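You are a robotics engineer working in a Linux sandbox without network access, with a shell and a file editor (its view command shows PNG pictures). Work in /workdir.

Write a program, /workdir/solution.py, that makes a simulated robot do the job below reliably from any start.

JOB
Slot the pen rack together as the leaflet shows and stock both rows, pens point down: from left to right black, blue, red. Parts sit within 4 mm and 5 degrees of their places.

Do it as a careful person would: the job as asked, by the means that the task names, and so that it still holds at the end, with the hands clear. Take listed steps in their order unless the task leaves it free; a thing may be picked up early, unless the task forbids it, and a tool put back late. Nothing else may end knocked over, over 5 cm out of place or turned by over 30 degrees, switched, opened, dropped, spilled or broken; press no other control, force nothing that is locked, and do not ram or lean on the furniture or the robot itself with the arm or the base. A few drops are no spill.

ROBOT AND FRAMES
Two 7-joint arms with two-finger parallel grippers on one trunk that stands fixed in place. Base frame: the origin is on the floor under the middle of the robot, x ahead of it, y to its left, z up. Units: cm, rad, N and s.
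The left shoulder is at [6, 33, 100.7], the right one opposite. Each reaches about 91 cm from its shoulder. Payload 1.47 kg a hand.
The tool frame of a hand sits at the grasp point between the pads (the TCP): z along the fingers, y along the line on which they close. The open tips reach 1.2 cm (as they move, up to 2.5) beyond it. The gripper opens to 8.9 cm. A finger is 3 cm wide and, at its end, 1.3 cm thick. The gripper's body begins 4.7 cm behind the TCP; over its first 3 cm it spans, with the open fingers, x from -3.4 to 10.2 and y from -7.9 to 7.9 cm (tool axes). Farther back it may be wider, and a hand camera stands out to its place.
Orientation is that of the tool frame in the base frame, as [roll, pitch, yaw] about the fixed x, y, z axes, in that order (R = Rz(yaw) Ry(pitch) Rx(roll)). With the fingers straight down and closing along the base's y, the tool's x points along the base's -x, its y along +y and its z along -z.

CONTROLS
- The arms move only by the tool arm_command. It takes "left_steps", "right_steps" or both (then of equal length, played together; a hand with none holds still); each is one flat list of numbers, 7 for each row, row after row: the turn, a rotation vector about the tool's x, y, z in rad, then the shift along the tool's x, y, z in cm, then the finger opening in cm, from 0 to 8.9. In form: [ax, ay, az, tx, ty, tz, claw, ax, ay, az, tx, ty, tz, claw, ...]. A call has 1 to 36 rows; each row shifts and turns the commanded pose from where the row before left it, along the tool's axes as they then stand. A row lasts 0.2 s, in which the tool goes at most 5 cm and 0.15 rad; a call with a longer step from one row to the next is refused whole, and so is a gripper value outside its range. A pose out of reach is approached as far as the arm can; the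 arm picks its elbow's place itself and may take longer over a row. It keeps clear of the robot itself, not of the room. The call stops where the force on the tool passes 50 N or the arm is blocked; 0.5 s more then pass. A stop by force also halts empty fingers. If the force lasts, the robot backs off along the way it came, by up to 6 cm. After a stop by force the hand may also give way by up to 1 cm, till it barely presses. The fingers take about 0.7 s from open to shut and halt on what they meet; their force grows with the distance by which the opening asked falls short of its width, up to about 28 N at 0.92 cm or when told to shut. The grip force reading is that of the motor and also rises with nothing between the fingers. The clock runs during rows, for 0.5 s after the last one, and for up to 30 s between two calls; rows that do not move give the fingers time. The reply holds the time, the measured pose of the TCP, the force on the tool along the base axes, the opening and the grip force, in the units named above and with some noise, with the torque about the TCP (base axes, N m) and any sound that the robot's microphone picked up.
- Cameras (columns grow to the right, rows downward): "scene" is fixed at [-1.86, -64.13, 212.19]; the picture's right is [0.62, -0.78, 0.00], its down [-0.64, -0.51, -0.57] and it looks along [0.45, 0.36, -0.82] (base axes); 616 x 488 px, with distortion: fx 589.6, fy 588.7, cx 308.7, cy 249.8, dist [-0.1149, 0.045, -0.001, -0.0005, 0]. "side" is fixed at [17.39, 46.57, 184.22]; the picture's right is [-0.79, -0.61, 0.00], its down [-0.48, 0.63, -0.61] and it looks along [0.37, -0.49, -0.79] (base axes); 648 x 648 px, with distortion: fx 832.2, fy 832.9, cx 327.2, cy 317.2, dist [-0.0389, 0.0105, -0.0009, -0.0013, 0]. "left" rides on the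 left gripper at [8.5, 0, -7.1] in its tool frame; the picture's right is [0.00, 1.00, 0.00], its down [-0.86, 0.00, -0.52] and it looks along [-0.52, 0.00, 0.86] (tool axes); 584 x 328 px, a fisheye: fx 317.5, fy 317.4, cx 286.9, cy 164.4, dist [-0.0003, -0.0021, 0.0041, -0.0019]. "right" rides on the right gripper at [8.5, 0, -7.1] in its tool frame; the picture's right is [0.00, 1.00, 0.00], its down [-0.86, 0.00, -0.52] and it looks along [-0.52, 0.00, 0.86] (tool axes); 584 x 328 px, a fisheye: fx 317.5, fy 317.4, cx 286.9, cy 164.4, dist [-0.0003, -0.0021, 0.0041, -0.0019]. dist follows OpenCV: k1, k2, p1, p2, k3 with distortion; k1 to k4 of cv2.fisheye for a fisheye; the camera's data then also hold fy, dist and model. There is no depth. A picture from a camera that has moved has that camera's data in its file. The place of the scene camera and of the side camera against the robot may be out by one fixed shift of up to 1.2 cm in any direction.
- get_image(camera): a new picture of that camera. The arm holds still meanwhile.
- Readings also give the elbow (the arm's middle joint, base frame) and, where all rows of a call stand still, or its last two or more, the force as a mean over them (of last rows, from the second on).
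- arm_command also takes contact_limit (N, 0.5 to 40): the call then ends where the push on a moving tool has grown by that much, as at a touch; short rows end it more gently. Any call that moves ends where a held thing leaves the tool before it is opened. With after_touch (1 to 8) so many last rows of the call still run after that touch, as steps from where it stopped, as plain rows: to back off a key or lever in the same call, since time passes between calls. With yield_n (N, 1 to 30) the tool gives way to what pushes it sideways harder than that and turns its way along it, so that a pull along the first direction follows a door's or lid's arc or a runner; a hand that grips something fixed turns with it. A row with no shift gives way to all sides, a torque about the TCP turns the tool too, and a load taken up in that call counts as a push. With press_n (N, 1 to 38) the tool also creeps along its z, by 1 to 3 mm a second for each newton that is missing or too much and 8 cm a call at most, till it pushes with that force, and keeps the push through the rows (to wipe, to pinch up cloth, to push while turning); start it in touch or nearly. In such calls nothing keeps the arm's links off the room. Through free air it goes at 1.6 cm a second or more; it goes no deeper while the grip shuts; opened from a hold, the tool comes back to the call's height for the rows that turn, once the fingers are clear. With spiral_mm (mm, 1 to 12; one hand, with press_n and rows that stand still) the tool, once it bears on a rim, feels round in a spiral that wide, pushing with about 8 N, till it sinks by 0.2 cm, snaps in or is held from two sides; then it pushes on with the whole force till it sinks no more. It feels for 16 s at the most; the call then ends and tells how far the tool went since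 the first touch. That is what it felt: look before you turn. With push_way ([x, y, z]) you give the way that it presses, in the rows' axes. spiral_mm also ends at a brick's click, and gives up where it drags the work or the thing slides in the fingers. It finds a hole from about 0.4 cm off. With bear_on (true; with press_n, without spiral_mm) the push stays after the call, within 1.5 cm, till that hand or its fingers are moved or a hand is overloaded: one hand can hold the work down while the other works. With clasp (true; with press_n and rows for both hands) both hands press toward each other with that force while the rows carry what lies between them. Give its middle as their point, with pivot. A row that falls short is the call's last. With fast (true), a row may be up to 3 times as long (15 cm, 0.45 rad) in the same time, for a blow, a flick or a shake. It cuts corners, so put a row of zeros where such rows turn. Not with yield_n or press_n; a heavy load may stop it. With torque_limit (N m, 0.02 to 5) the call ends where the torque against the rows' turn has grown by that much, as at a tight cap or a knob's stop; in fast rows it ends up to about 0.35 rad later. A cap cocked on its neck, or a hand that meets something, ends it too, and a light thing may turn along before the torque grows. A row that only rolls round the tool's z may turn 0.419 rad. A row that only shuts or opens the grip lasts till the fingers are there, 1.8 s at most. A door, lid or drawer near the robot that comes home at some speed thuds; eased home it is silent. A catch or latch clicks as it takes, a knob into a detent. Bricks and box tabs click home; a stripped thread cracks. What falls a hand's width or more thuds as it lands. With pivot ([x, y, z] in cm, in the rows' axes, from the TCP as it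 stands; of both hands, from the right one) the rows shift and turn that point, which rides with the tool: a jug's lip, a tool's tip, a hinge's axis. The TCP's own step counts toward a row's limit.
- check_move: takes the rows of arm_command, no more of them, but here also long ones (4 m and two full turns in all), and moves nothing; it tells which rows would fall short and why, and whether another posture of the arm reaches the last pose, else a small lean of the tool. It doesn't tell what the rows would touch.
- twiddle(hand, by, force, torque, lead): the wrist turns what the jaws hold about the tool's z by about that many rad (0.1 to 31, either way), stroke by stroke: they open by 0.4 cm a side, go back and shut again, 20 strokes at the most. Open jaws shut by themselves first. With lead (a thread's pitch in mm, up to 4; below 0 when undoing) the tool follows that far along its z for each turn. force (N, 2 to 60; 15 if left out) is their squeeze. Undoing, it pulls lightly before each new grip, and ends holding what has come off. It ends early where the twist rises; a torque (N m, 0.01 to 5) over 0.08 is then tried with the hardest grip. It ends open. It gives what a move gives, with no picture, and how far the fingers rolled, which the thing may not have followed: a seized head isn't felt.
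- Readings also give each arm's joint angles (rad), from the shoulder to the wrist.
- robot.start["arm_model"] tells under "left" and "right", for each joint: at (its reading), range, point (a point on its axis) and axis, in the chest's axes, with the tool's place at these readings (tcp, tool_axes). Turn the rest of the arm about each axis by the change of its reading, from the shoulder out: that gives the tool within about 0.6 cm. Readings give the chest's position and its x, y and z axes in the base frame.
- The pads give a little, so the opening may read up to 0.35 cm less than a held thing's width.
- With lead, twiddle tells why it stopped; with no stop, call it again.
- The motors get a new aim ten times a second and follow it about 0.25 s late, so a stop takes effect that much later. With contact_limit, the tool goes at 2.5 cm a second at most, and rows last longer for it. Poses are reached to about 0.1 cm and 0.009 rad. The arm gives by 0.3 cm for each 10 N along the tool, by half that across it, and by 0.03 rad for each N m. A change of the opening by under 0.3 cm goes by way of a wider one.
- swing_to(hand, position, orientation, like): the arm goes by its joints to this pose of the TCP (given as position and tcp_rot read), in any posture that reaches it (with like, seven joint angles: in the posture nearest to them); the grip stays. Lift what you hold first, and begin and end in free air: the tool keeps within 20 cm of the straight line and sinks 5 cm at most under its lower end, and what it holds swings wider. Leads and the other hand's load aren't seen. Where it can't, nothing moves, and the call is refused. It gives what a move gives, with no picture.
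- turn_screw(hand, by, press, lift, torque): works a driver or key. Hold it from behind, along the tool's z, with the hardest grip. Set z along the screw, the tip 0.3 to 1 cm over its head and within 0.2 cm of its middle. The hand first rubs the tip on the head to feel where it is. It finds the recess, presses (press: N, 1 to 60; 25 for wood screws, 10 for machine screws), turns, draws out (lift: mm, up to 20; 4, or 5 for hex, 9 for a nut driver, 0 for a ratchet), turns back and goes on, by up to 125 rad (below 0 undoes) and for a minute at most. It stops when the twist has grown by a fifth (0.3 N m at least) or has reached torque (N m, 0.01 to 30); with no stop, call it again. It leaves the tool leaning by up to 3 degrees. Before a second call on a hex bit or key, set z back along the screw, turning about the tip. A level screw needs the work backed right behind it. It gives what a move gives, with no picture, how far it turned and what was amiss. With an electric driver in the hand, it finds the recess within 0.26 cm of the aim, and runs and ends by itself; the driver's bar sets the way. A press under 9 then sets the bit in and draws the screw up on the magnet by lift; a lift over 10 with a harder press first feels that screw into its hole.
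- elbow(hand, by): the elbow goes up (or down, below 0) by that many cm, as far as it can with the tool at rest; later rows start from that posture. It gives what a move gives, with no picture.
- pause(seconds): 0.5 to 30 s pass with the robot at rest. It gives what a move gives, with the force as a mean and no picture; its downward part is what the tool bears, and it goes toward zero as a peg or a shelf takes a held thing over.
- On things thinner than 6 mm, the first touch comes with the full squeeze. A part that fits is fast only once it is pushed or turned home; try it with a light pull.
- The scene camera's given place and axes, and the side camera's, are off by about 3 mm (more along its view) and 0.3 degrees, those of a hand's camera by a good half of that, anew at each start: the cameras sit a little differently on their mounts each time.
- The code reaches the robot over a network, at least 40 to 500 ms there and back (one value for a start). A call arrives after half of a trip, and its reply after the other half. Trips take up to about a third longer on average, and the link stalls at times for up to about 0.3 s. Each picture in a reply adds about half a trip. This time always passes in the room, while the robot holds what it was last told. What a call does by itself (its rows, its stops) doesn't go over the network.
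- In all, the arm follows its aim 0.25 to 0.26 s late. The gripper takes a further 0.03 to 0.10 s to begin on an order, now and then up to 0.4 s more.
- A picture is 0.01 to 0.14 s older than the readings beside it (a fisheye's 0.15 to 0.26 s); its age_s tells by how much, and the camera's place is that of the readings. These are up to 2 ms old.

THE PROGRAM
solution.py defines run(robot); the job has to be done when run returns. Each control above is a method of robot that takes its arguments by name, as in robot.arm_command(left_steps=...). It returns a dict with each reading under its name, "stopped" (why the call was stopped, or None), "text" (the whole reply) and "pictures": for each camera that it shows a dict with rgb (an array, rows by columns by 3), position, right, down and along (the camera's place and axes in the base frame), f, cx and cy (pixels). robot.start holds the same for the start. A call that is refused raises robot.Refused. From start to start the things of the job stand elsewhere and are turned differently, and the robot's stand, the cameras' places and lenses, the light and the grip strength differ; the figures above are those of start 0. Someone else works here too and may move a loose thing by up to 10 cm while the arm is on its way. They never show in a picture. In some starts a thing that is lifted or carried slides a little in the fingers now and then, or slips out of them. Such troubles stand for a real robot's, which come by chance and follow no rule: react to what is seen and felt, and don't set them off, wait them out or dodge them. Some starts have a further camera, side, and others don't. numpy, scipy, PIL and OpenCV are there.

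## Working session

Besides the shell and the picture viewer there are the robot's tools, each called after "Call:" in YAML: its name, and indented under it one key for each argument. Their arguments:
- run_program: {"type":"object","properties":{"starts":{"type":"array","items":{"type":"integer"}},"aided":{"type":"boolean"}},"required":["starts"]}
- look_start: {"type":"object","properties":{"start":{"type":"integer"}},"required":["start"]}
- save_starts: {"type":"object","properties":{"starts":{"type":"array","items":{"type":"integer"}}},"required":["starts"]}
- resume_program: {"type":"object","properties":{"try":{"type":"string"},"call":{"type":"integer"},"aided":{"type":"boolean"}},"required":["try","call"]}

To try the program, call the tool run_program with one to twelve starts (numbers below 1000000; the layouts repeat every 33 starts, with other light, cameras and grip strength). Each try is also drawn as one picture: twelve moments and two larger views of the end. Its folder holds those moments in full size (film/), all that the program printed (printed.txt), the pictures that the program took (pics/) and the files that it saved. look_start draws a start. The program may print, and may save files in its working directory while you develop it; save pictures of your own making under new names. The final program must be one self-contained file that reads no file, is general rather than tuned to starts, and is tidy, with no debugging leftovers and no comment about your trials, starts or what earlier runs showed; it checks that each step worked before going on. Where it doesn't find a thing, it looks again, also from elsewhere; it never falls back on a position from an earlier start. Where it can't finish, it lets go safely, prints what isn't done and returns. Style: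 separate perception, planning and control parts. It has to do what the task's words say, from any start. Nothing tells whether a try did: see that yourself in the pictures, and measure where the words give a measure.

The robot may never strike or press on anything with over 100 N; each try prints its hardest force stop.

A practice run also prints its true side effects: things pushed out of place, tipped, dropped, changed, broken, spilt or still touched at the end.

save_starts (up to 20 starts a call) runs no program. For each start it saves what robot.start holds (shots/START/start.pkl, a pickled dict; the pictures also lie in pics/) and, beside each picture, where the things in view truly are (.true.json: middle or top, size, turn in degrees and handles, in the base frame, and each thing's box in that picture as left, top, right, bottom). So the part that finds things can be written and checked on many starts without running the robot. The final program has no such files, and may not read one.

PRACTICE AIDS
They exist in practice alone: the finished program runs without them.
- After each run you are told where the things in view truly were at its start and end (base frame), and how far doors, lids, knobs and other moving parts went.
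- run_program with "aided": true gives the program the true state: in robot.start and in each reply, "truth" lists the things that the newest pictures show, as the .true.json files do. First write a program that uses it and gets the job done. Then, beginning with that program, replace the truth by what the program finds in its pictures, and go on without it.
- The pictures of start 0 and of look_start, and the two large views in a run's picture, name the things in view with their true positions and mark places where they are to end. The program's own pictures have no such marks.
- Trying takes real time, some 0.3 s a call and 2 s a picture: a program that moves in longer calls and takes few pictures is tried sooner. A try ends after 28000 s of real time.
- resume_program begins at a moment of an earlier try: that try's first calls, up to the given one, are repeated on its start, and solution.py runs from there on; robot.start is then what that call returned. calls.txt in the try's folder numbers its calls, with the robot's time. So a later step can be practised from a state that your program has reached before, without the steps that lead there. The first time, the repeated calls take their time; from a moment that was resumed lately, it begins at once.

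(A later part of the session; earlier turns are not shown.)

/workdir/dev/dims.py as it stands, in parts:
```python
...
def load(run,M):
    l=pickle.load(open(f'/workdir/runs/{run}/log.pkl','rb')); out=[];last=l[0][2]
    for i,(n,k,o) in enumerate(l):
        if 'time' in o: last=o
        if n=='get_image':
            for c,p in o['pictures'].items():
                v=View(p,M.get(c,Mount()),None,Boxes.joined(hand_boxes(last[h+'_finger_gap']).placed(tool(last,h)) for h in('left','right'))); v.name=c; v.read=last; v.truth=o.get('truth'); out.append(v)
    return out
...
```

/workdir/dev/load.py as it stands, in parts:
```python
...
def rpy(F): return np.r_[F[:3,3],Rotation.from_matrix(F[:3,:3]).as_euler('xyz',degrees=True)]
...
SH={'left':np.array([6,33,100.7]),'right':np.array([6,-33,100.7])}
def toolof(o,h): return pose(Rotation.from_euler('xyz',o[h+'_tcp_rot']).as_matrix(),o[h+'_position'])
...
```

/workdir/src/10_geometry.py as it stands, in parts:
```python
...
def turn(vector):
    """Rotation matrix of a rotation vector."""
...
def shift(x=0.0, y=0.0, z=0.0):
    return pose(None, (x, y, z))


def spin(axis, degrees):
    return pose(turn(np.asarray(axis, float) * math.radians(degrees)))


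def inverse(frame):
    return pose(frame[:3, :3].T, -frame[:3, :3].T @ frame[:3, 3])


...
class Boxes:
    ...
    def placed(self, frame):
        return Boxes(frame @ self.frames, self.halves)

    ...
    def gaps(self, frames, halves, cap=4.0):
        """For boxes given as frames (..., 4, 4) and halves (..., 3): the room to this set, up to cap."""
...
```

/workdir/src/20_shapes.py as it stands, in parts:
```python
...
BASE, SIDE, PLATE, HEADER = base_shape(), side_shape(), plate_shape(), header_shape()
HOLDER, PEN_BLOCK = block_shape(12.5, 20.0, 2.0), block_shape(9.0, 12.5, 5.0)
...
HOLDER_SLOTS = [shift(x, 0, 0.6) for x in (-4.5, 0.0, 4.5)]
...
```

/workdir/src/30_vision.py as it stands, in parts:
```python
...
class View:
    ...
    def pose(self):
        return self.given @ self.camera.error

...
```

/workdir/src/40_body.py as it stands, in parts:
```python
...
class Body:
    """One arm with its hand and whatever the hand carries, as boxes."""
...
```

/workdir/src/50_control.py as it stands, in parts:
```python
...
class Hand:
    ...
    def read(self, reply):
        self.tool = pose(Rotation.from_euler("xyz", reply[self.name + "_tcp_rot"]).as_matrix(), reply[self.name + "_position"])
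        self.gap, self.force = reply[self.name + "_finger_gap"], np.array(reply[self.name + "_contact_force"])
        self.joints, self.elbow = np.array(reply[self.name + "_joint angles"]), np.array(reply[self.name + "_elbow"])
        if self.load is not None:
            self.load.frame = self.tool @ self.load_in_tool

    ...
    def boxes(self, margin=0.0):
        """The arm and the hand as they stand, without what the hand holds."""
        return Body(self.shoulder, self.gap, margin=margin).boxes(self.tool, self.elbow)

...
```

View /workdir/v/a.png

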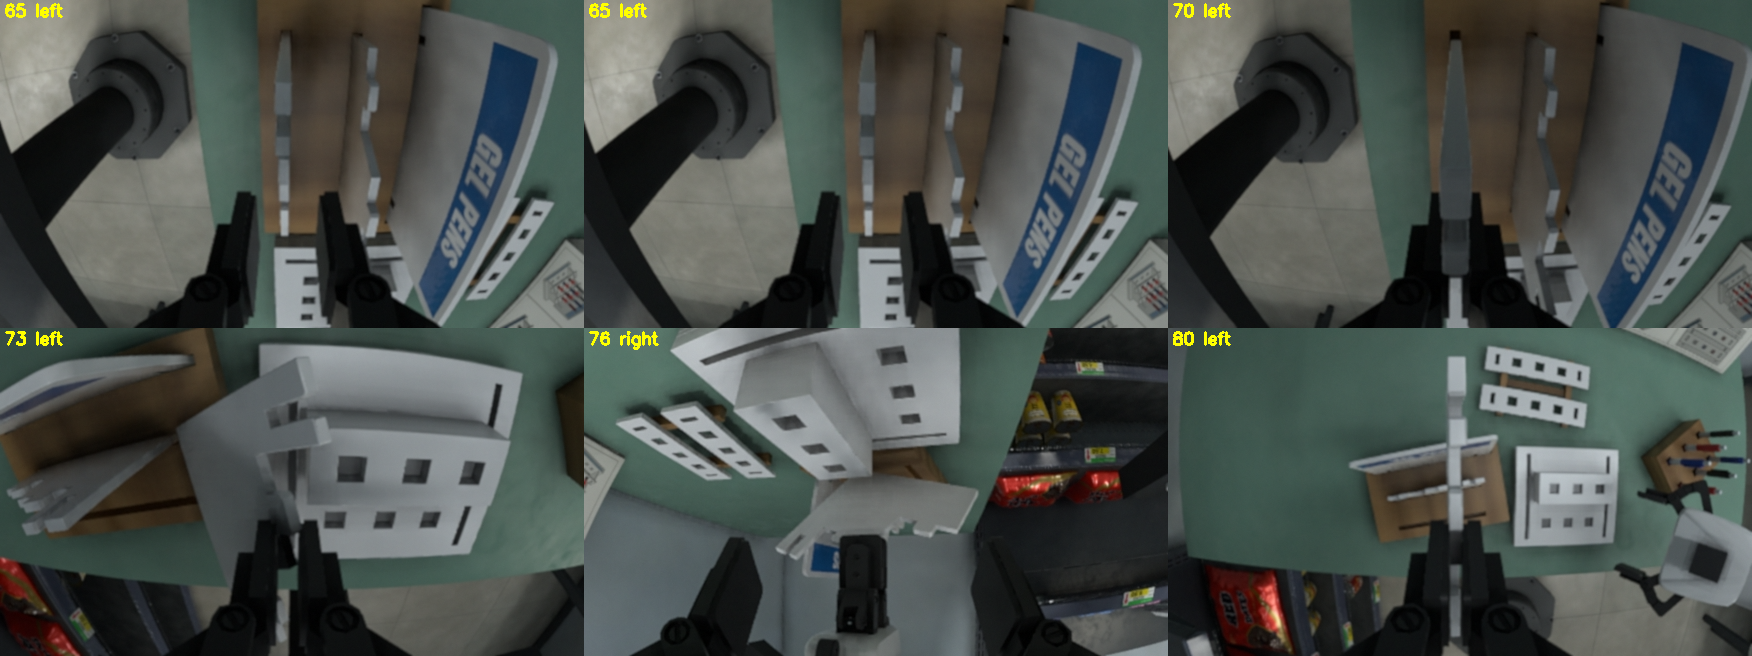

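```bash
cd /workdir && cat > /tmp/t.py <<'E'
exec(open('/workdir/dev/load.py').read())
def chk(r,i,j,h,P,obs):
    l=pickle.load(open(f'/workdir/runs/{r}/log.pkl','rb'))
    T=toolof(l[j][2],h); rel=inverse(T)@P; R=np.reshape(l[i][1][h+'_steps'],(-1,7))
    for q,row in enumerate(R):
        T=T@pose(turn(row[:3]),row[3:6]); b=SIDE.boxes.placed(T@rel); hb=Body(SH[h],.5).hand.placed(T)
        print(q+1,rpy(T),{n:(round(o.gaps(b.frames,b.halves).min(),2),round(o.gaps(hb.frames,hb.halves).min(),2)) for n,o in obs.items()})
H=shift(58.9,22.4,74)
chk('020_start14',72,69,'left',shift(54.36,22.26,78.28)@spin(Z,90),dict(mid=SIDE.boxes.placed(H@shift(0,0,.6)@spin(Z,-90)),hol=HOLDER.boxes.placed(H),head=HEADER.boxes.placed(H@HOLDER_SLOTS[2]@spin(Y,3)),base=BASE.boxes.placed(shift(61,2,74))))
H=shift(61.65,26.64,74)
chk('019_start1',123,120,'left',shift(61.82,26.61,78.15)@spin(Z,-90.4),dict(hol=HOLDER.boxes.placed(H),head=HEADER.boxes.placed(H@HOLDER_SLOTS[2]@spin(Y,3)),base=BASE.boxes.placed(shift(61,2,74))))
E
python3 /tmp/t.py | sed 's/np.float64//g' | head -32
```

```text
1 [ 53.98  21.95  87.27 179.89  -0.06  82.53] {'mid': ((3.6), (1.42)), 'hol': ((2.18), (4.0)), 'head': ((4.0), (4.0)), 'base': ((4.0), (4.0))}
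2 [ 53.64  21.17  87.17 179.87  -0.12  75.04] {'mid': ((3.17), (1.29)), 'hol': ((2.08), (4.0)), 'head': ((4.0), (4.0)), 'base': ((4.0), (4.0))}
3 [ 53.31  20.4   87.08 179.87  -0.18  67.56] {'mid': ((2.77), (1.33)), 'hol': ((1.99), (4.0)), 'head': ((4.0), (4.0)), 'base': ((3.61), (4.0))}
4 [ 52.97  19.62  86.98 179.87  -0.24  60.07] {'mid': ((2.42), (1.17)), 'hol': ((1.9), (4.0)), 'head': ((4.0), (4.0)), 'base': ((4.0), (4.0))}
5 [ 52.63  18.85  86.89 179.88  -0.3   52.59] {'mid': ((2.12), (1.66)), 'hol': ((1.81), (4.0)), 'head': ((4.0), (4.0)), 'base': ((4.0), (4.0))}
6 [ 52.29  18.07  86.79 179.9   -0.35  45.11] {'mid': ((1.88), (2.22)), 'hol': ((1.72), (4.0)), 'head': ((4.0), (4.0)), 'base': ((4.0), (4.0))}
7 [ 51.96  17.3   86.7  179.92  -0.41  37.62] {'mid': ((1.72), (2.99)), 'hol': ((1.62), (4.0)), 'head': ((4.0), (4.0)), 'base': ((4.0), (4.0))}
8 [ 51.62  16.52  86.61 179.96  -0.46  30.14] {'mid': ((1.64), (4.0)), 'hol': ((1.53), (4.0)), 'head': ((4.0), (4.0)), 'base': ((4.0), (4.0))}
9 [ 51.28  15.75  86.51 179.99  -0.51  22.65] {'mid': ((1.66), (3.97)), 'hol': ((1.44), (4.0)), 'head': ((4.0), (4.0)), 'base': ((4.0), (4.0))}
10 [  50.94   14.97   86.42 -179.96   -0.55   15.17] {'mid': ((1.77), (3.89)), 'hol': ((1.35), (4.0)), 'head': ((4.0), (4.0)), 'base': ((4.0), (4.0))}
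11 [  50.61   14.2    86.32 -179.91   -0.58    7.68] {'mid': ((2.12), (4.0)), 'hol': ((1.26), (4.0)), 'head': ((4.0), (4.0)), 'base': ((3.79), (4.0))}
12 [  50.27   13.42   86.23 -179.86   -0.61    0.2 ] {'mid': ((2.3), (4.0)), 'hol': ((1.17), (4.0)), 'head': ((4.0), (4.0)), 'base': ((2.69), (4.0))}
13 [  50.27   13.42   86.23 -179.86   -0.61    0.2 ] {'mid': ((2.3), (4.0)), 'hol': ((1.17), (4.0)), 'head': ((4.0), (4.0)), 'base': ((2.69), (4.0))}
14 [  52.46   12.45   86.23 -179.86   -0.61    0.2 ] {'mid': ((3.23), (3.71)), 'hol': ((1.15), (4.0)), 'head': ((4.0), (4.0)), 'base': ((1.7), (4.0))}
15 [  54.66   11.47   86.24 -179.86   -0.61    0.2 ] {'mid': ((4.0), (2.52)), 'hol': ((1.14), (4.0)), 'head': ((2.55), (4.0)), 'base': ((1.14), (4.0))}
16 [  56.85   10.5    86.24 -179.86   -0.61    0.2 ] {'mid': ((4.0), (1.1)), 'hol': ((1.64), (4.0)), 'head': ((2.84), (3.63)), 'base': ((1.12), (4.0))}
17 [  59.04    9.52   86.24 -179.86   -0.61    0.2 ] {'mid': ((4.0), (2.08)), 'hol': ((2.61), (4.0)), 'head': ((3.82), (3.08)), 'base': ((1.1), (4.0))}
18 [  61.23    8.55   86.25 -179.86   -0.61    0.2 ] {'mid': ((4.0), (3.06)), 'hol': ((3.59), (4.0)), 'head': ((4.0), (1.11)), 'base': ((0.48), (4.0))}
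19 [  61.23    8.55   86.25 -179.86   -0.61    0.2 ] {'mid': ((4.0), (3.06)), 'hol': ((3.59), (4.0)), 'head': ((4.0), (1.11)), 'base': ((0.48), (4.0))}
20 [  61.23    8.55   86.25 -179.86   -0.61    0.2 ] {'mid': ((4.0), (3.06)), 'hol': ((3.59), (4.0)), 'head': ((4.0), (1.11)), 'base': ((0.48), (4.0))}
1 [ 61.91  22.3   90.46 179.93  -0.07 -83.98] {'hol': ((2.9), (4.0)), 'head': ((3.57), (2.75)), 'base': ((4.0), (4.0))}
2 [ 62.07  21.25  91.21 179.94  -0.14 -77.54] {'hol': ((3.64), (4.0)), 'head': ((3.09), (2.69)), 'base': ((4.0), (4.0))}
3 [ 62.24  20.19  91.97 179.94  -0.21 -71.1 ] {'hol': ((4.0), (4.0)), 'head': ((2.68), (2.57)), 'base': ((4.0), (4.0))}
4 [ 62.4   19.13  92.73 179.94  -0.28 -64.67] {'hol': ((4.0), (4.0)), 'head': ((2.6), (3.21)), 'base': ((4.0), (4.0))}
5 [ 62.57  18.07  93.49 179.93  -0.35 -58.23] {'hol': ((4.0), (4.0)), 'head': ((2.72), (3.97)), 'base': ((4.0), (4.0))}
6 [ 62.73  17.02  94.24 179.91  -0.42 -51.8 ] {'hol': ((4.0), (4.0)), 'head': ((3.02), (4.0)), 'base': ((4.0), (4.0))}
7 [ 62.9   15.96  95.   179.88  -0.48 -45.36] {'hol': ((4.0), (4.0)), 'head': ((3.48), (4.0)), 'base': ((4.0), (4.0))}
8 [ 62.9   15.96  95.   179.88  -0.48 -45.36] {'hol': ((4.0), (4.0)), 'head': ((3.48), (4.0)), 'base': ((4.0), (4.0))}
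9 [ 63.07  14.9   94.12 179.85  -0.54 -38.92] {'hol': ((4.0), (4.0)), 'head': ((4.0), (4.0)), 'base': ((4.0), (4.0))}
10 [ 63.23  13.84  93.24 179.81  -0.6  -32.49] {'hol': ((4.0), (4.0)), 'head': ((4.0), (4.0)), 'base': ((4.0), (4.0))}
11 [ 63.4   12.77  92.36 179.76  -0.65 -26.05] {'hol': ((4.0), (4.0)), 'head': ((4.0), (4.0)), 'base': ((3.62), (4.0))}
12 [ 63.56  11.71  91.48 179.71  -0.7  -19.61] {'hol': ((3.83), (4.0)), 'head': ((4.0), (4.0)), 'base': ((3.02), (4.0))}
```

```bash
cd /workdir && wc -l src/*.py && cat src/00_head.py src/10_geometry.py src/20_shapes.py
```

```text
   24 src/00_head.py
  191 src/10_geometry.py
  222 src/20_shapes.py
  225 src/30_vision.py
  136 src/35_find.py
  212 src/38_scene.py
   86 src/40_body.py
  205 src/45_plan.py
  137 src/50_control.py
  356 src/60_job.py
 1794 total
"""Assemble the slot-together pen rack and stock it with pens.

Lengths are in cm, forces in N and angles in degrees unless a name says otherwise.
Poses are 4 x 4 matrices in the robot's base frame.
"""

import contextlib
import itertools
import math

import cv2
import numpy as np
from scipy.sparse.csgraph import dijkstra
from scipy.spatial.transform import Rotation


class Trouble(Exception):
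    """A step did not work; the message says what was seen or felt."""


class Blocked(Trouble):
    """An arm has no way to where it should go; nothing has moved."""


# ======================================================================
# Geometry
# ======================================================================

X, Y, Z = np.eye(3)


def unit(v):
    v = np.asarray(v, float)
    return v / np.maximum(np.linalg.norm(v, axis=-1, keepdims=True), 1e-12)


def turn(vector):
    """Rotation matrix of a rotation vector."""
    angle = math.sqrt(vector[0] ** 2 + vector[1] ** 2 + vector[2] ** 2)
    if angle < 1e-12:
        return np.eye(3)
    x, y, z = vector[0] / angle, vector[1] / angle, vector[2] / angle
    k = np.array([[0, -z, y], [z, 0, -x], [-y, x, 0]])
    return np.eye(3) + math.sin(angle) * k + (1 - math.cos(angle)) * k @ k


def turn_vector(rotation):
    """Rotation vector of a rotation matrix."""
    skew = np.array([rotation[2, 1] - rotation[1, 2], rotation[0, 2] - rotation[2, 0],
                     rotation[1, 0] - rotation[0, 1]]) / 2
    sine, cosine = math.sqrt(skew @ skew), (np.trace(rotation) - 1) / 2
    if cosine < -0.99:
        return Rotation.from_matrix(rotation).as_rotvec()
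    return skew if sine < 1e-9 else skew * math.atan2(sine, cosine) / sine


def pose(rotation=None, position=(0, 0, 0)):
    result = np.eye(4)
    if rotation is not None:
        result[:3, :3] = rotation
    result[:3, 3] = position
    return result


def shift(x=0.0, y=0.0, z=0.0):
    return pose(None, (x, y, z))


def spin(axis, degrees):
    return pose(turn(np.asarray(axis, float) * math.radians(degrees)))


def inverse(frame):
    return pose(frame[:3, :3].T, -frame[:3, :3].T @ frame[:3, 3])


def squared(frame):
    """The frame with its rounding errors taken out."""
    left, _, right = np.linalg.svd(frame[:3, :3])
    return pose(left @ right, frame[:3, 3])


def moved(frame, offset):
    """The frame shifted along the base axes."""
    return pose(frame[:3, :3], frame[:3, 3] + offset)


def apply(frame, points):
    return np.asarray(points, float) @ frame[:3, :3].T + frame[:3, 3]


def as_frame(twist):
    """Small motion [shift, rotation vector] as a frame."""
    return pose(turn(twist[3:]), twist[:3])


def as_twist(frame):
    return np.concatenate([frame[:3, 3], turn_vector(frame[:3, :3])])


def line(a, b, step, degrees):
    """Poses along the straight way from a to b, both included, at most a step and an angle apart."""
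    twist = as_twist(inverse(a) @ b)
    count = max(1, math.ceil(max(np.linalg.norm(twist[:3]) / step, math.degrees(np.linalg.norm(twist[3:])) / degrees)))
    shares = np.linspace(0, 1, count + 1)[:, None]
    rotations = Rotation.from_rotvec(shares * twist[3:]).as_matrix()
    return a @ frames_from(rotations[..., 0], rotations[..., 2], shares * twist[:3])


def gap_between(a, b):
    """Distance in cm and angle in degrees between two poses."""
    twist = as_twist(inverse(a) @ b)
    return np.array([np.linalg.norm(twist[:3]), math.degrees(np.linalg.norm(twist[3:]))])


def heading(vector):
    return math.degrees(math.atan2(vector[1], vector[0]))


def slant(vector):
    """Angle in degrees between a direction and straight up."""
    return math.degrees(math.acos(np.clip(unit(vector)[2], -1, 1)))


def wrap(degrees):
    return (degrees + 180) % 360 - 180


def hand_pose(position, azimuth, tilt=0.0, roll=0.0):
    """Tool pose with the fingers down and the camera side toward the azimuth.

    Tilt swings the fingers toward the camera side, roll swings them along the closing line.
    """
    return shift(*position) @ spin(Z, azimuth) @ spin(X, 180) @ spin(Y, tilt) @ spin(X, roll)


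class Boxes:
    """A set of oriented boxes, for hiding edges and for clearance checks."""

    def __init__(self, frames=(), halves=()):
        self.frames = np.reshape(np.array(frames, float), (-1, 4, 4))
        self.halves = np.reshape(np.array(halves, float), (-1, 3))

    @classmethod
    def spanning(cls, *spans):
        """Axis-aligned boxes, each given as (x0, x1, y0, y1, z0, z1)."""
        spans = np.reshape(np.array(spans, float), (-1, 3, 2))
        return cls([shift(*middle) for middle in spans.mean(2)], abs(spans[..., 1] - spans[..., 0]) / 2)

    @classmethod
    def joined(cls, sets):
        sets = [cls()] + list(sets)
        return cls(np.concatenate([s.frames for s in sets]), np.concatenate([s.halves for s in sets]))

    def placed(self, frame):
        return Boxes(frame @ self.frames, self.halves)

    def local(self, points):
        """Points in each box's axes: boxes by points by 3."""
        return (points[None] - self.frames[:, None, :3, 3]) @ self.frames[:, :3, :3]

    def hides(self, points, eye, slack=0.04):
        """Which points have a box between them and the eye."""
        if not len(self.frames) or not len(points):
            return np.zeros(len(points), bool)
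        start, end = self.local(points), self.local(eye[None])
        halves = self.halves[:, None] - slack
        outside = (abs(end) > halves).any(2)
        way = end - start
        way[abs(way) < 1e-9] = 1e-9
        low, high = (-halves - start) / way, (halves - start) / way
        enter, leave = np.minimum(low, high).max(2), np.maximum(low, high).min(2)
        return ((enter < leave) & (leave > 0) & (enter < 1) & outside).any(0)

    def grown(self, margin):
        return Boxes(self.frames, self.halves + margin)

    def gaps(self, frames, halves, cap=4.0):
        """For boxes given as frames (..., 4, 4) and halves (..., 3): the room to this set, up to cap."""
        shape = frames.shape[:-2]
        frames, halves = frames.reshape(-1, 4, 4), np.broadcast_to(halves, shape + (3,)).reshape(-1, 3)
        result = np.full(len(frames), cap)
        if len(self.frames) and len(frames):
            excess = np.maximum(abs(self.local(frames[:, :3, 3])) - self.halves[:, None], 0)
            mine, theirs = np.nonzero(np.linalg.norm(excess, axis=2) < np.linalg.norm(halves, axis=1) + cap)
            np.minimum.at(result, theirs, separation(self.frames[mine], self.halves[mine], frames[theirs], halves[theirs]))
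        return result.reshape(shape)


def separation(frames_a, a, frames_b, b):
    """Widest gap between paired boxes with halves a and b along a separating axis; below 0 they overlap."""
    back = frames_a[:, :3, :3].transpose(0, 2, 1)
    r = back @ frames_b[:, :3, :3]
    t = back @ (frames_b[:, :3, 3:] - frames_a[:, :3, 3:])
    size, a, b = abs(r), a[:, :, None], b[:, None, :]
    faces_a = abs(t) - a - (size * b).sum(2, keepdims=True)
    faces_b = abs((r * t).sum(1, keepdims=True)) - b - (size * a).sum(1, keepdims=True)
    i, j = [1, 2, 0], [2, 0, 1]
    edges = (abs(t[:, j] * r[:, i] - t[:, i] * r[:, j]) - a[:, i] * size[:, j] - a[:, j] * size[:, i]
             - b[:, :, i] * size[:, :, j] - b[:, :, j] * size[:, :, i] - 1e-4) / np.sqrt(1.0001 - r * r)
    return np.maximum(np.maximum(faces_a.max((1, 2)), faces_b.max((1, 2))), edges.max((1, 2)))


def frames_from(x_axes, z_axes, positions):
    """A stack of poses from stacks of axes and positions."""
    frames = np.zeros((len(positions), 4, 4))
    frames[:, :3] = np.stack([x_axes, np.cross(z_axes, x_axes), z_axes, positions], -1)
    frames[:, 3, 3] = 1
    return frames


def dot(a, b):
    return (a * b).sum(-1, keepdims=True)


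# ======================================================================
# The things: their shapes, and where they belong in the rack
# ======================================================================

class Shape:
    """A rigid thing in its own axes: boxes that fill it and samples along its edges.

    Each sample has the direction of its edge, the normals of the broad and of the narrow face
    that meet there, and the way across the narrow face to the edge on its other side.
    """

    def __init__(self, colour, *spans, spacing=0.45):
        self.colour, self.boxes, self.spacing = colour, Boxes.spanning(*spans), spacing
        self.points, self.along, self.broad, self.narrow, self.across = (np.zeros((0, 3)) for _ in range(5))

    def add_edge(self, a, b, broad, narrow, depth):
        a, b = np.array(a, float), np.array(b, float)
        length = np.linalg.norm(b - a)
        if length < 0.3:
            return
        end = min(0.25, length / 2)
        count = int((length - 2 * end) / self.spacing) + 1
        spots = np.linspace(end, length - end, count) if count > 1 else np.array([length / 2])
        direction = (b - a) / length
        self.points = np.vstack([self.points, a + spots[:, None] * direction])
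        for name, value in (("along", direction), ("broad", broad), ("narrow", narrow),
                            ("across", -depth * np.asarray(broad))):
            setattr(self, name, np.vstack([getattr(self, name), np.tile(value, (count, 1))]))

    def add_rim(self, corners, normal, depth, hole=False):
        """A closed outline on a broad face; its walls reach depth behind that face."""
        corners = np.array(corners, float)
        following = np.roll(corners, -1, 0)
        sense = np.sign(np.cross(corners, following).sum(0) @ normal) * (-1 if hole else 1)
        for a, b in zip(corners, following):
            self.add_edge(a, b, normal, sense * np.cross(unit(b - a), normal), depth)

    def add_block(self, x0, x1, y0, y1, z0, z1):
        """Top rim and upright edges of a block."""
        corners = [(x0, y0, z1), (x1, y0, z1), (x1, y1, z1), (x0, y1, z1)]
        self.add_rim(corners, Z, z1 - z0)
        for x, y, _ in corners:
            self.add_edge((x, y, z0), (x, y, z1), X * np.sign(2 * x - x0 - x1), Y * np.sign(2 * y - y0 - y1), x1 - x0)

    def add_sheet(self, corners, normal, holes=()):
        """Both rims of a flat part and of its holes, and its sharp corners; these are given in its middle plane."""
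        corners = np.array(corners, float)
        for side in (normal, -normal):
            self.add_rim(corners + side * SHEET / 2, side, SHEET)
            for hole in holes:
                self.add_rim(np.array(hole) + side * SHEET / 2, side, SHEET, hole=True)
        legs = np.roll(corners, -1, 0) - corners
        axis = normal * np.sign(np.cross(corners, legs).sum(0) @ normal)
        for corner, before, after in zip(corners, np.roll(legs, 1, 0), legs):
            if np.cross(unit(before), unit(after)) @ axis > 0.9:
                self.add_edge(corner - normal * SHEET / 2, corner + normal * SHEET / 2, np.cross(unit(before), axis),
                              np.cross(unit(after), axis), np.linalg.norm(after))

    def edges(self, eye):
        """Edge samples turned to the eye: points, directions, ways inward, whether they are contours,
        and the way across the narrow face where that face shows."""
        ray = eye - self.points
        broad, narrow = dot(self.broad, ray)[:, 0] > 0, dot(self.narrow, ray)[:, 0] > 0
        shown = broad | narrow
        return [values[shown] for values in (self.points, self.along, -self.broad - self.narrow, broad != narrow,
                                             self.across * narrow[:, None])]


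class RoundShape:
    """A turned thing along its z axis, given as (height, radius) pairs, with heights where its colour changes."""

    colour = "any"

    def __init__(self, profile, bands, *spans):
        heights, radii = np.array(profile, float).T
        self.boxes = Boxes.spanning(*spans)
        self.heights = np.arange(heights[0] + 0.3, heights[-1] - 0.2, 0.3)
        self.radii = np.interp(self.heights, heights, radii)
        self.arcs = np.array([(*band, angle) for band in bands for angle in (-0.35, 0, 0.35)]
                             + [(*profile[-1], angle) for angle in np.linspace(1.7, 2 * math.pi - 1.7, 7)])

    def edges(self, eye):
        near = unit([eye[0], eye[1], 0])
        side = np.cross(Z, near)
        flanks = [self.heights[:, None] * Z + sign * self.radii[:, None] * side for sign in (1, -1)]
        height, radius, angle = self.arcs.T[..., None]
        points = np.vstack(flanks + [height * Z + radius * (np.cos(angle) * near + np.sin(angle) * side)])
        along = np.vstack([np.tile(Z, (2 * len(self.heights), 1)), np.cos(angle) * side - np.sin(angle) * near])
        return points, along, points * [-1, -1, 0], np.ones(len(points), bool), np.zeros_like(points)


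def centred(x, y, length, width, z):
    return [(x + sx * length / 2, y + sy * width / 2, z) for sx, sy in ((-1, -1), (1, -1), (1, 1), (-1, 1))]


SHEET = 0.5                                  # thickness of all flat parts
SLAB_TOP, STEP_TOP, GROOVE_FLOOR = 2.0, 5.4, 0.6
GROOVE_Y, GROOVE_LENGTH = 6.61, 13.02
SIDE_LENGTH, SIDE_HEIGHT = 12.9, 12.4
ROW_X = (-3.95, 1.65)                        # front row, back row
SHOULDER_Z = (5.38, 8.8)                     # where the plates rest on a side panel
TAB_LENGTH, TAB_HEIGHT = 1.6, 1.0
COLUMN_Y = (3.6, 0.0, -3.6)                  # left to right, seen from the front
HOLE, POCKET_DEPTH = 1.46, 1.0
FORK_X, FORK_FLOOR, NOTCH_DEPTH = 5.04, 10.24, 2.0
PLATE_WIDTH, PLATE_LENGTH = 3.8, 16.6
HEADER_LENGTH, HEADER_HEIGHT = 17.6, 12.5
PEN_LENGTH = 14.2
COLOURS = ("black", "blue", "red")


def base_shape():
    slab, step = (-7.55, 7.55, -8.5, 8.5, 0, SLAB_TOP), (-0.54, 3.83, -5.8, 5.8, SLAB_TOP, STEP_TOP)
    shape = Shape("white", slab, step)
    shape.add_block(*slab)
    shape.add_block(*step)
    for y in (GROOVE_Y, -GROOVE_Y):
        shape.add_rim(centred(0, y, GROOVE_LENGTH, 0.62, SLAB_TOP), Z, SLAB_TOP - GROOVE_FLOOR, hole=True)
    for (x, z), y in itertools.product(zip(ROW_X, (SLAB_TOP, STEP_TOP)), COLUMN_Y):
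        shape.add_rim(centred(x, y, HOLE, HOLE, z), Z, POCKET_DEPTH, hole=True)
    return shape


def side_shape():
    """Origin in the middle of the bottom edge, x toward the fork."""
    end, half, (low, high), top = SIDE_LENGTH / 2, SHEET / 2, SHOULDER_Z, SIDE_HEIGHT
    riser, near, far = 3.93, FORK_X - 0.3, FORK_X + 0.3
    tabs = [(x - TAB_LENGTH / 2, x + TAB_LENGTH / 2, z, z + TAB_HEIGHT) for x, z in zip(ROW_X, SHOULDER_Z)]
    pieces = [(-end, end, 0, low), (-0.85, end, low, high), (riser, end, high, FORK_FLOOR),
              (riser, near, FORK_FLOOR, top), (far, end, FORK_FLOOR, top)] + tabs
    shape = Shape("white", *[(x0, x1, -half, half, z0, z1) for x0, x1, z0, z1 in pieces], spacing=0.35)

    def over(x0, x1, z0, z1):
        return [(x0, z0), (x0, z1 - 0.2), (x0 + 0.2, z1), (x1 - 0.2, z1), (x1, z1 - 0.2), (x1, z0)]

    fork = [(near - 0.13, top), (near, top - 0.13), (near, FORK_FLOOR), (far, FORK_FLOOR), (far, top - 0.13), (far + 0.13, top)]
    outline = ([(-end, 0), (-end, low)] + over(*tabs[0]) + [(-1.66, low), (-0.83, high)] + over(*tabs[1])
               + [(riser, high), (riser, top)] + fork + [(end, top), (end, 0)])
    shape.add_sheet([(x, 0, z) for x, z in outline], Y)
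    return shape


def plate_shape():
    """Origin in the very middle, y along its length."""
    x, y, z = PLATE_WIDTH / 2, PLATE_LENGTH / 2, SHEET / 2
    shape = Shape("white", (-x, x, -y, y, -z, z), spacing=0.35)
    holes = [centred(0, at, HOLE, HOLE, 0) for at in COLUMN_Y] + [centred(0, at, 1.72, 0.62, 0) for at in (GROOVE_Y, -GROOVE_Y)]
    shape.add_sheet(centred(0, 0, PLATE_WIDTH, PLATE_LENGTH, 0), Z, holes)
    return shape


def header_shape():
    """Origin in the middle of the bottom edge, x toward its back."""
    end, top, half = HEADER_LENGTH / 2, HEADER_HEIGHT, SHEET / 2
    shape = Shape("white", (-half, half, -end, end, 0, top))
    inner, outer = GROOVE_Y - 0.32, GROOVE_Y + 0.32
    left = [(inner, 0), (inner, NOTCH_DEPTH), (outer, NOTCH_DEPTH), (outer, 0), (end, 0),
            (end, top - 0.7), (end - 0.25, top - 0.25), (end - 0.7, top)]
    shape.add_sheet([(0, y, z) for y, z in left + [(-y, z) for y, z in reversed(left)]], X)
    return shape


def block_shape(depth, width, height):
    span = (-depth / 2, depth / 2, -width / 2, width / 2, 0, height)
    shape = Shape("wood", span)
    shape.add_block(*span)
    return shape


BASE, SIDE, PLATE, HEADER = base_shape(), side_shape(), plate_shape(), header_shape()
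HOLDER, PEN_BLOCK = block_shape(12.5, 20.0, 2.0), block_shape(9.0, 12.5, 5.0)
PEN = RoundShape([(0, 0.1), (1.55, 0.45), (2.0, 0.5), (12.9, 0.51), (13.05, 0.3), (PEN_LENGTH, 0.3)],
                 [(1.55, 0.45), (5.05, 0.5), (7.82, 0.5), (13.05, 0.3)],
                 (-0.55, 0.55, -0.55, 0.55, 0, 13.05), (-0.3, 0.3, -0.3, 0.3, 13.05, PEN_LENGTH))
LEAFLET = Shape("white")                     # origin in the middle of its front foot, x toward its back
LEAFLET.boxes = Boxes([spin(Y, 25) @ shift(1, 0, 15)], [(1.5, 21.5, 15.5)])
SPINS = {SIDE: [0], HEADER: [0], PLATE: [0, 180], PEN: range(0, 360, 15)}      # turns about z that leave a part the same


class Seat:
    """A part's place in the axes of the base, whose x runs from its front to its back.

    Ends are the points of the part that must find their openings, and guides the seats of the parts that have
    these openings (None for the base). Over its place, the part reaches them at the height entry,
    and is clear of the rack at the height clear.
    """

    def __init__(self, name, shape, frame, ends, guides, entry, clear=None, colour=None):
        self.name, self.shape, self.frame, self.ends, self.guides = name, shape, frame, np.array(ends, float), guides
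        self.entry, self.clear, self.colour = entry, clear or entry, colour
        self.hover = self.clear + 1.2


def rack_steps():
    """The seats, step by step as in the leaflet."""
    corners, slots = np.outer((1, -1), SIDE_LENGTH / 2 * X), np.outer((1, -1), GROOVE_Y * Y)
    sides = [Seat(f"{name} side panel", SIDE, shift(0, y, GROOVE_FLOOR), corners, [None, None], SLAB_TOP - GROOVE_FLOOR)
             for name, y in (("left", GROOVE_Y), ("right", -GROOVE_Y))]
    plates = [Seat(f"{name} hole plate", PLATE, shift(x, 0, GROOVE_FLOOR + z + SHEET / 2), slots - SHEET / 2 * Z, sides, TAB_HEIGHT)
              for name, x, z in zip(("front", "back"), ROW_X, SHOULDER_Z)]
    header = Seat("header", HEADER, shift(FORK_X, 0, GROOVE_FLOOR + FORK_FLOOR - NOTCH_DEPTH), slots, sides,
                  NOTCH_DEPTH, NOTCH_DEPTH + SIDE_HEIGHT - FORK_FLOOR)
    pens = [Seat(f"{colour} pen of the {name} row", PEN, shift(x, y, floor), [(0, 0, 0)], [plate],
                 plate.frame[2, 3] + SHEET / 2 - floor, colour=colour)
            for name, x, floor, plate in (("back", ROW_X[1], STEP_TOP - POCKET_DEPTH, plates[1]),
                                          ("front", ROW_X[0], SLAB_TOP - POCKET_DEPTH, plates[0]))
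            for colour, y in zip(COLOURS, COLUMN_Y)]
    return [sides, plates, [header], pens[:3], pens[3:]]


STEPS = rack_steps()
SEATS = [seat for step in STEPS for seat in step]

# Places in the axes of the panel holder and of the pen block.
HOLDER_SLOTS = [shift(x, 0, 0.6) for x in (-4.5, 0.0, 4.5)]
BLOCK_HOLES = [shift(x, y, 0.6) for x in (-2.4, 2.4) for y in (4.2, 0.0, -4.2)]
HOLDER_ROOM = Boxes.spanning(*[(x - 0.4, x + 0.4 + lean, -end, end, 2, 13)
                               for x, end, lean in ((-4.5, 6.6, 0), (0, 6.6, 0), (4.5, 8.9, 0.7))])
BLOCK_ROOM = Boxes.joined(PEN.boxes.placed(hole) for hole in BLOCK_HOLES)
REST_HEIGHT = 1.2
```

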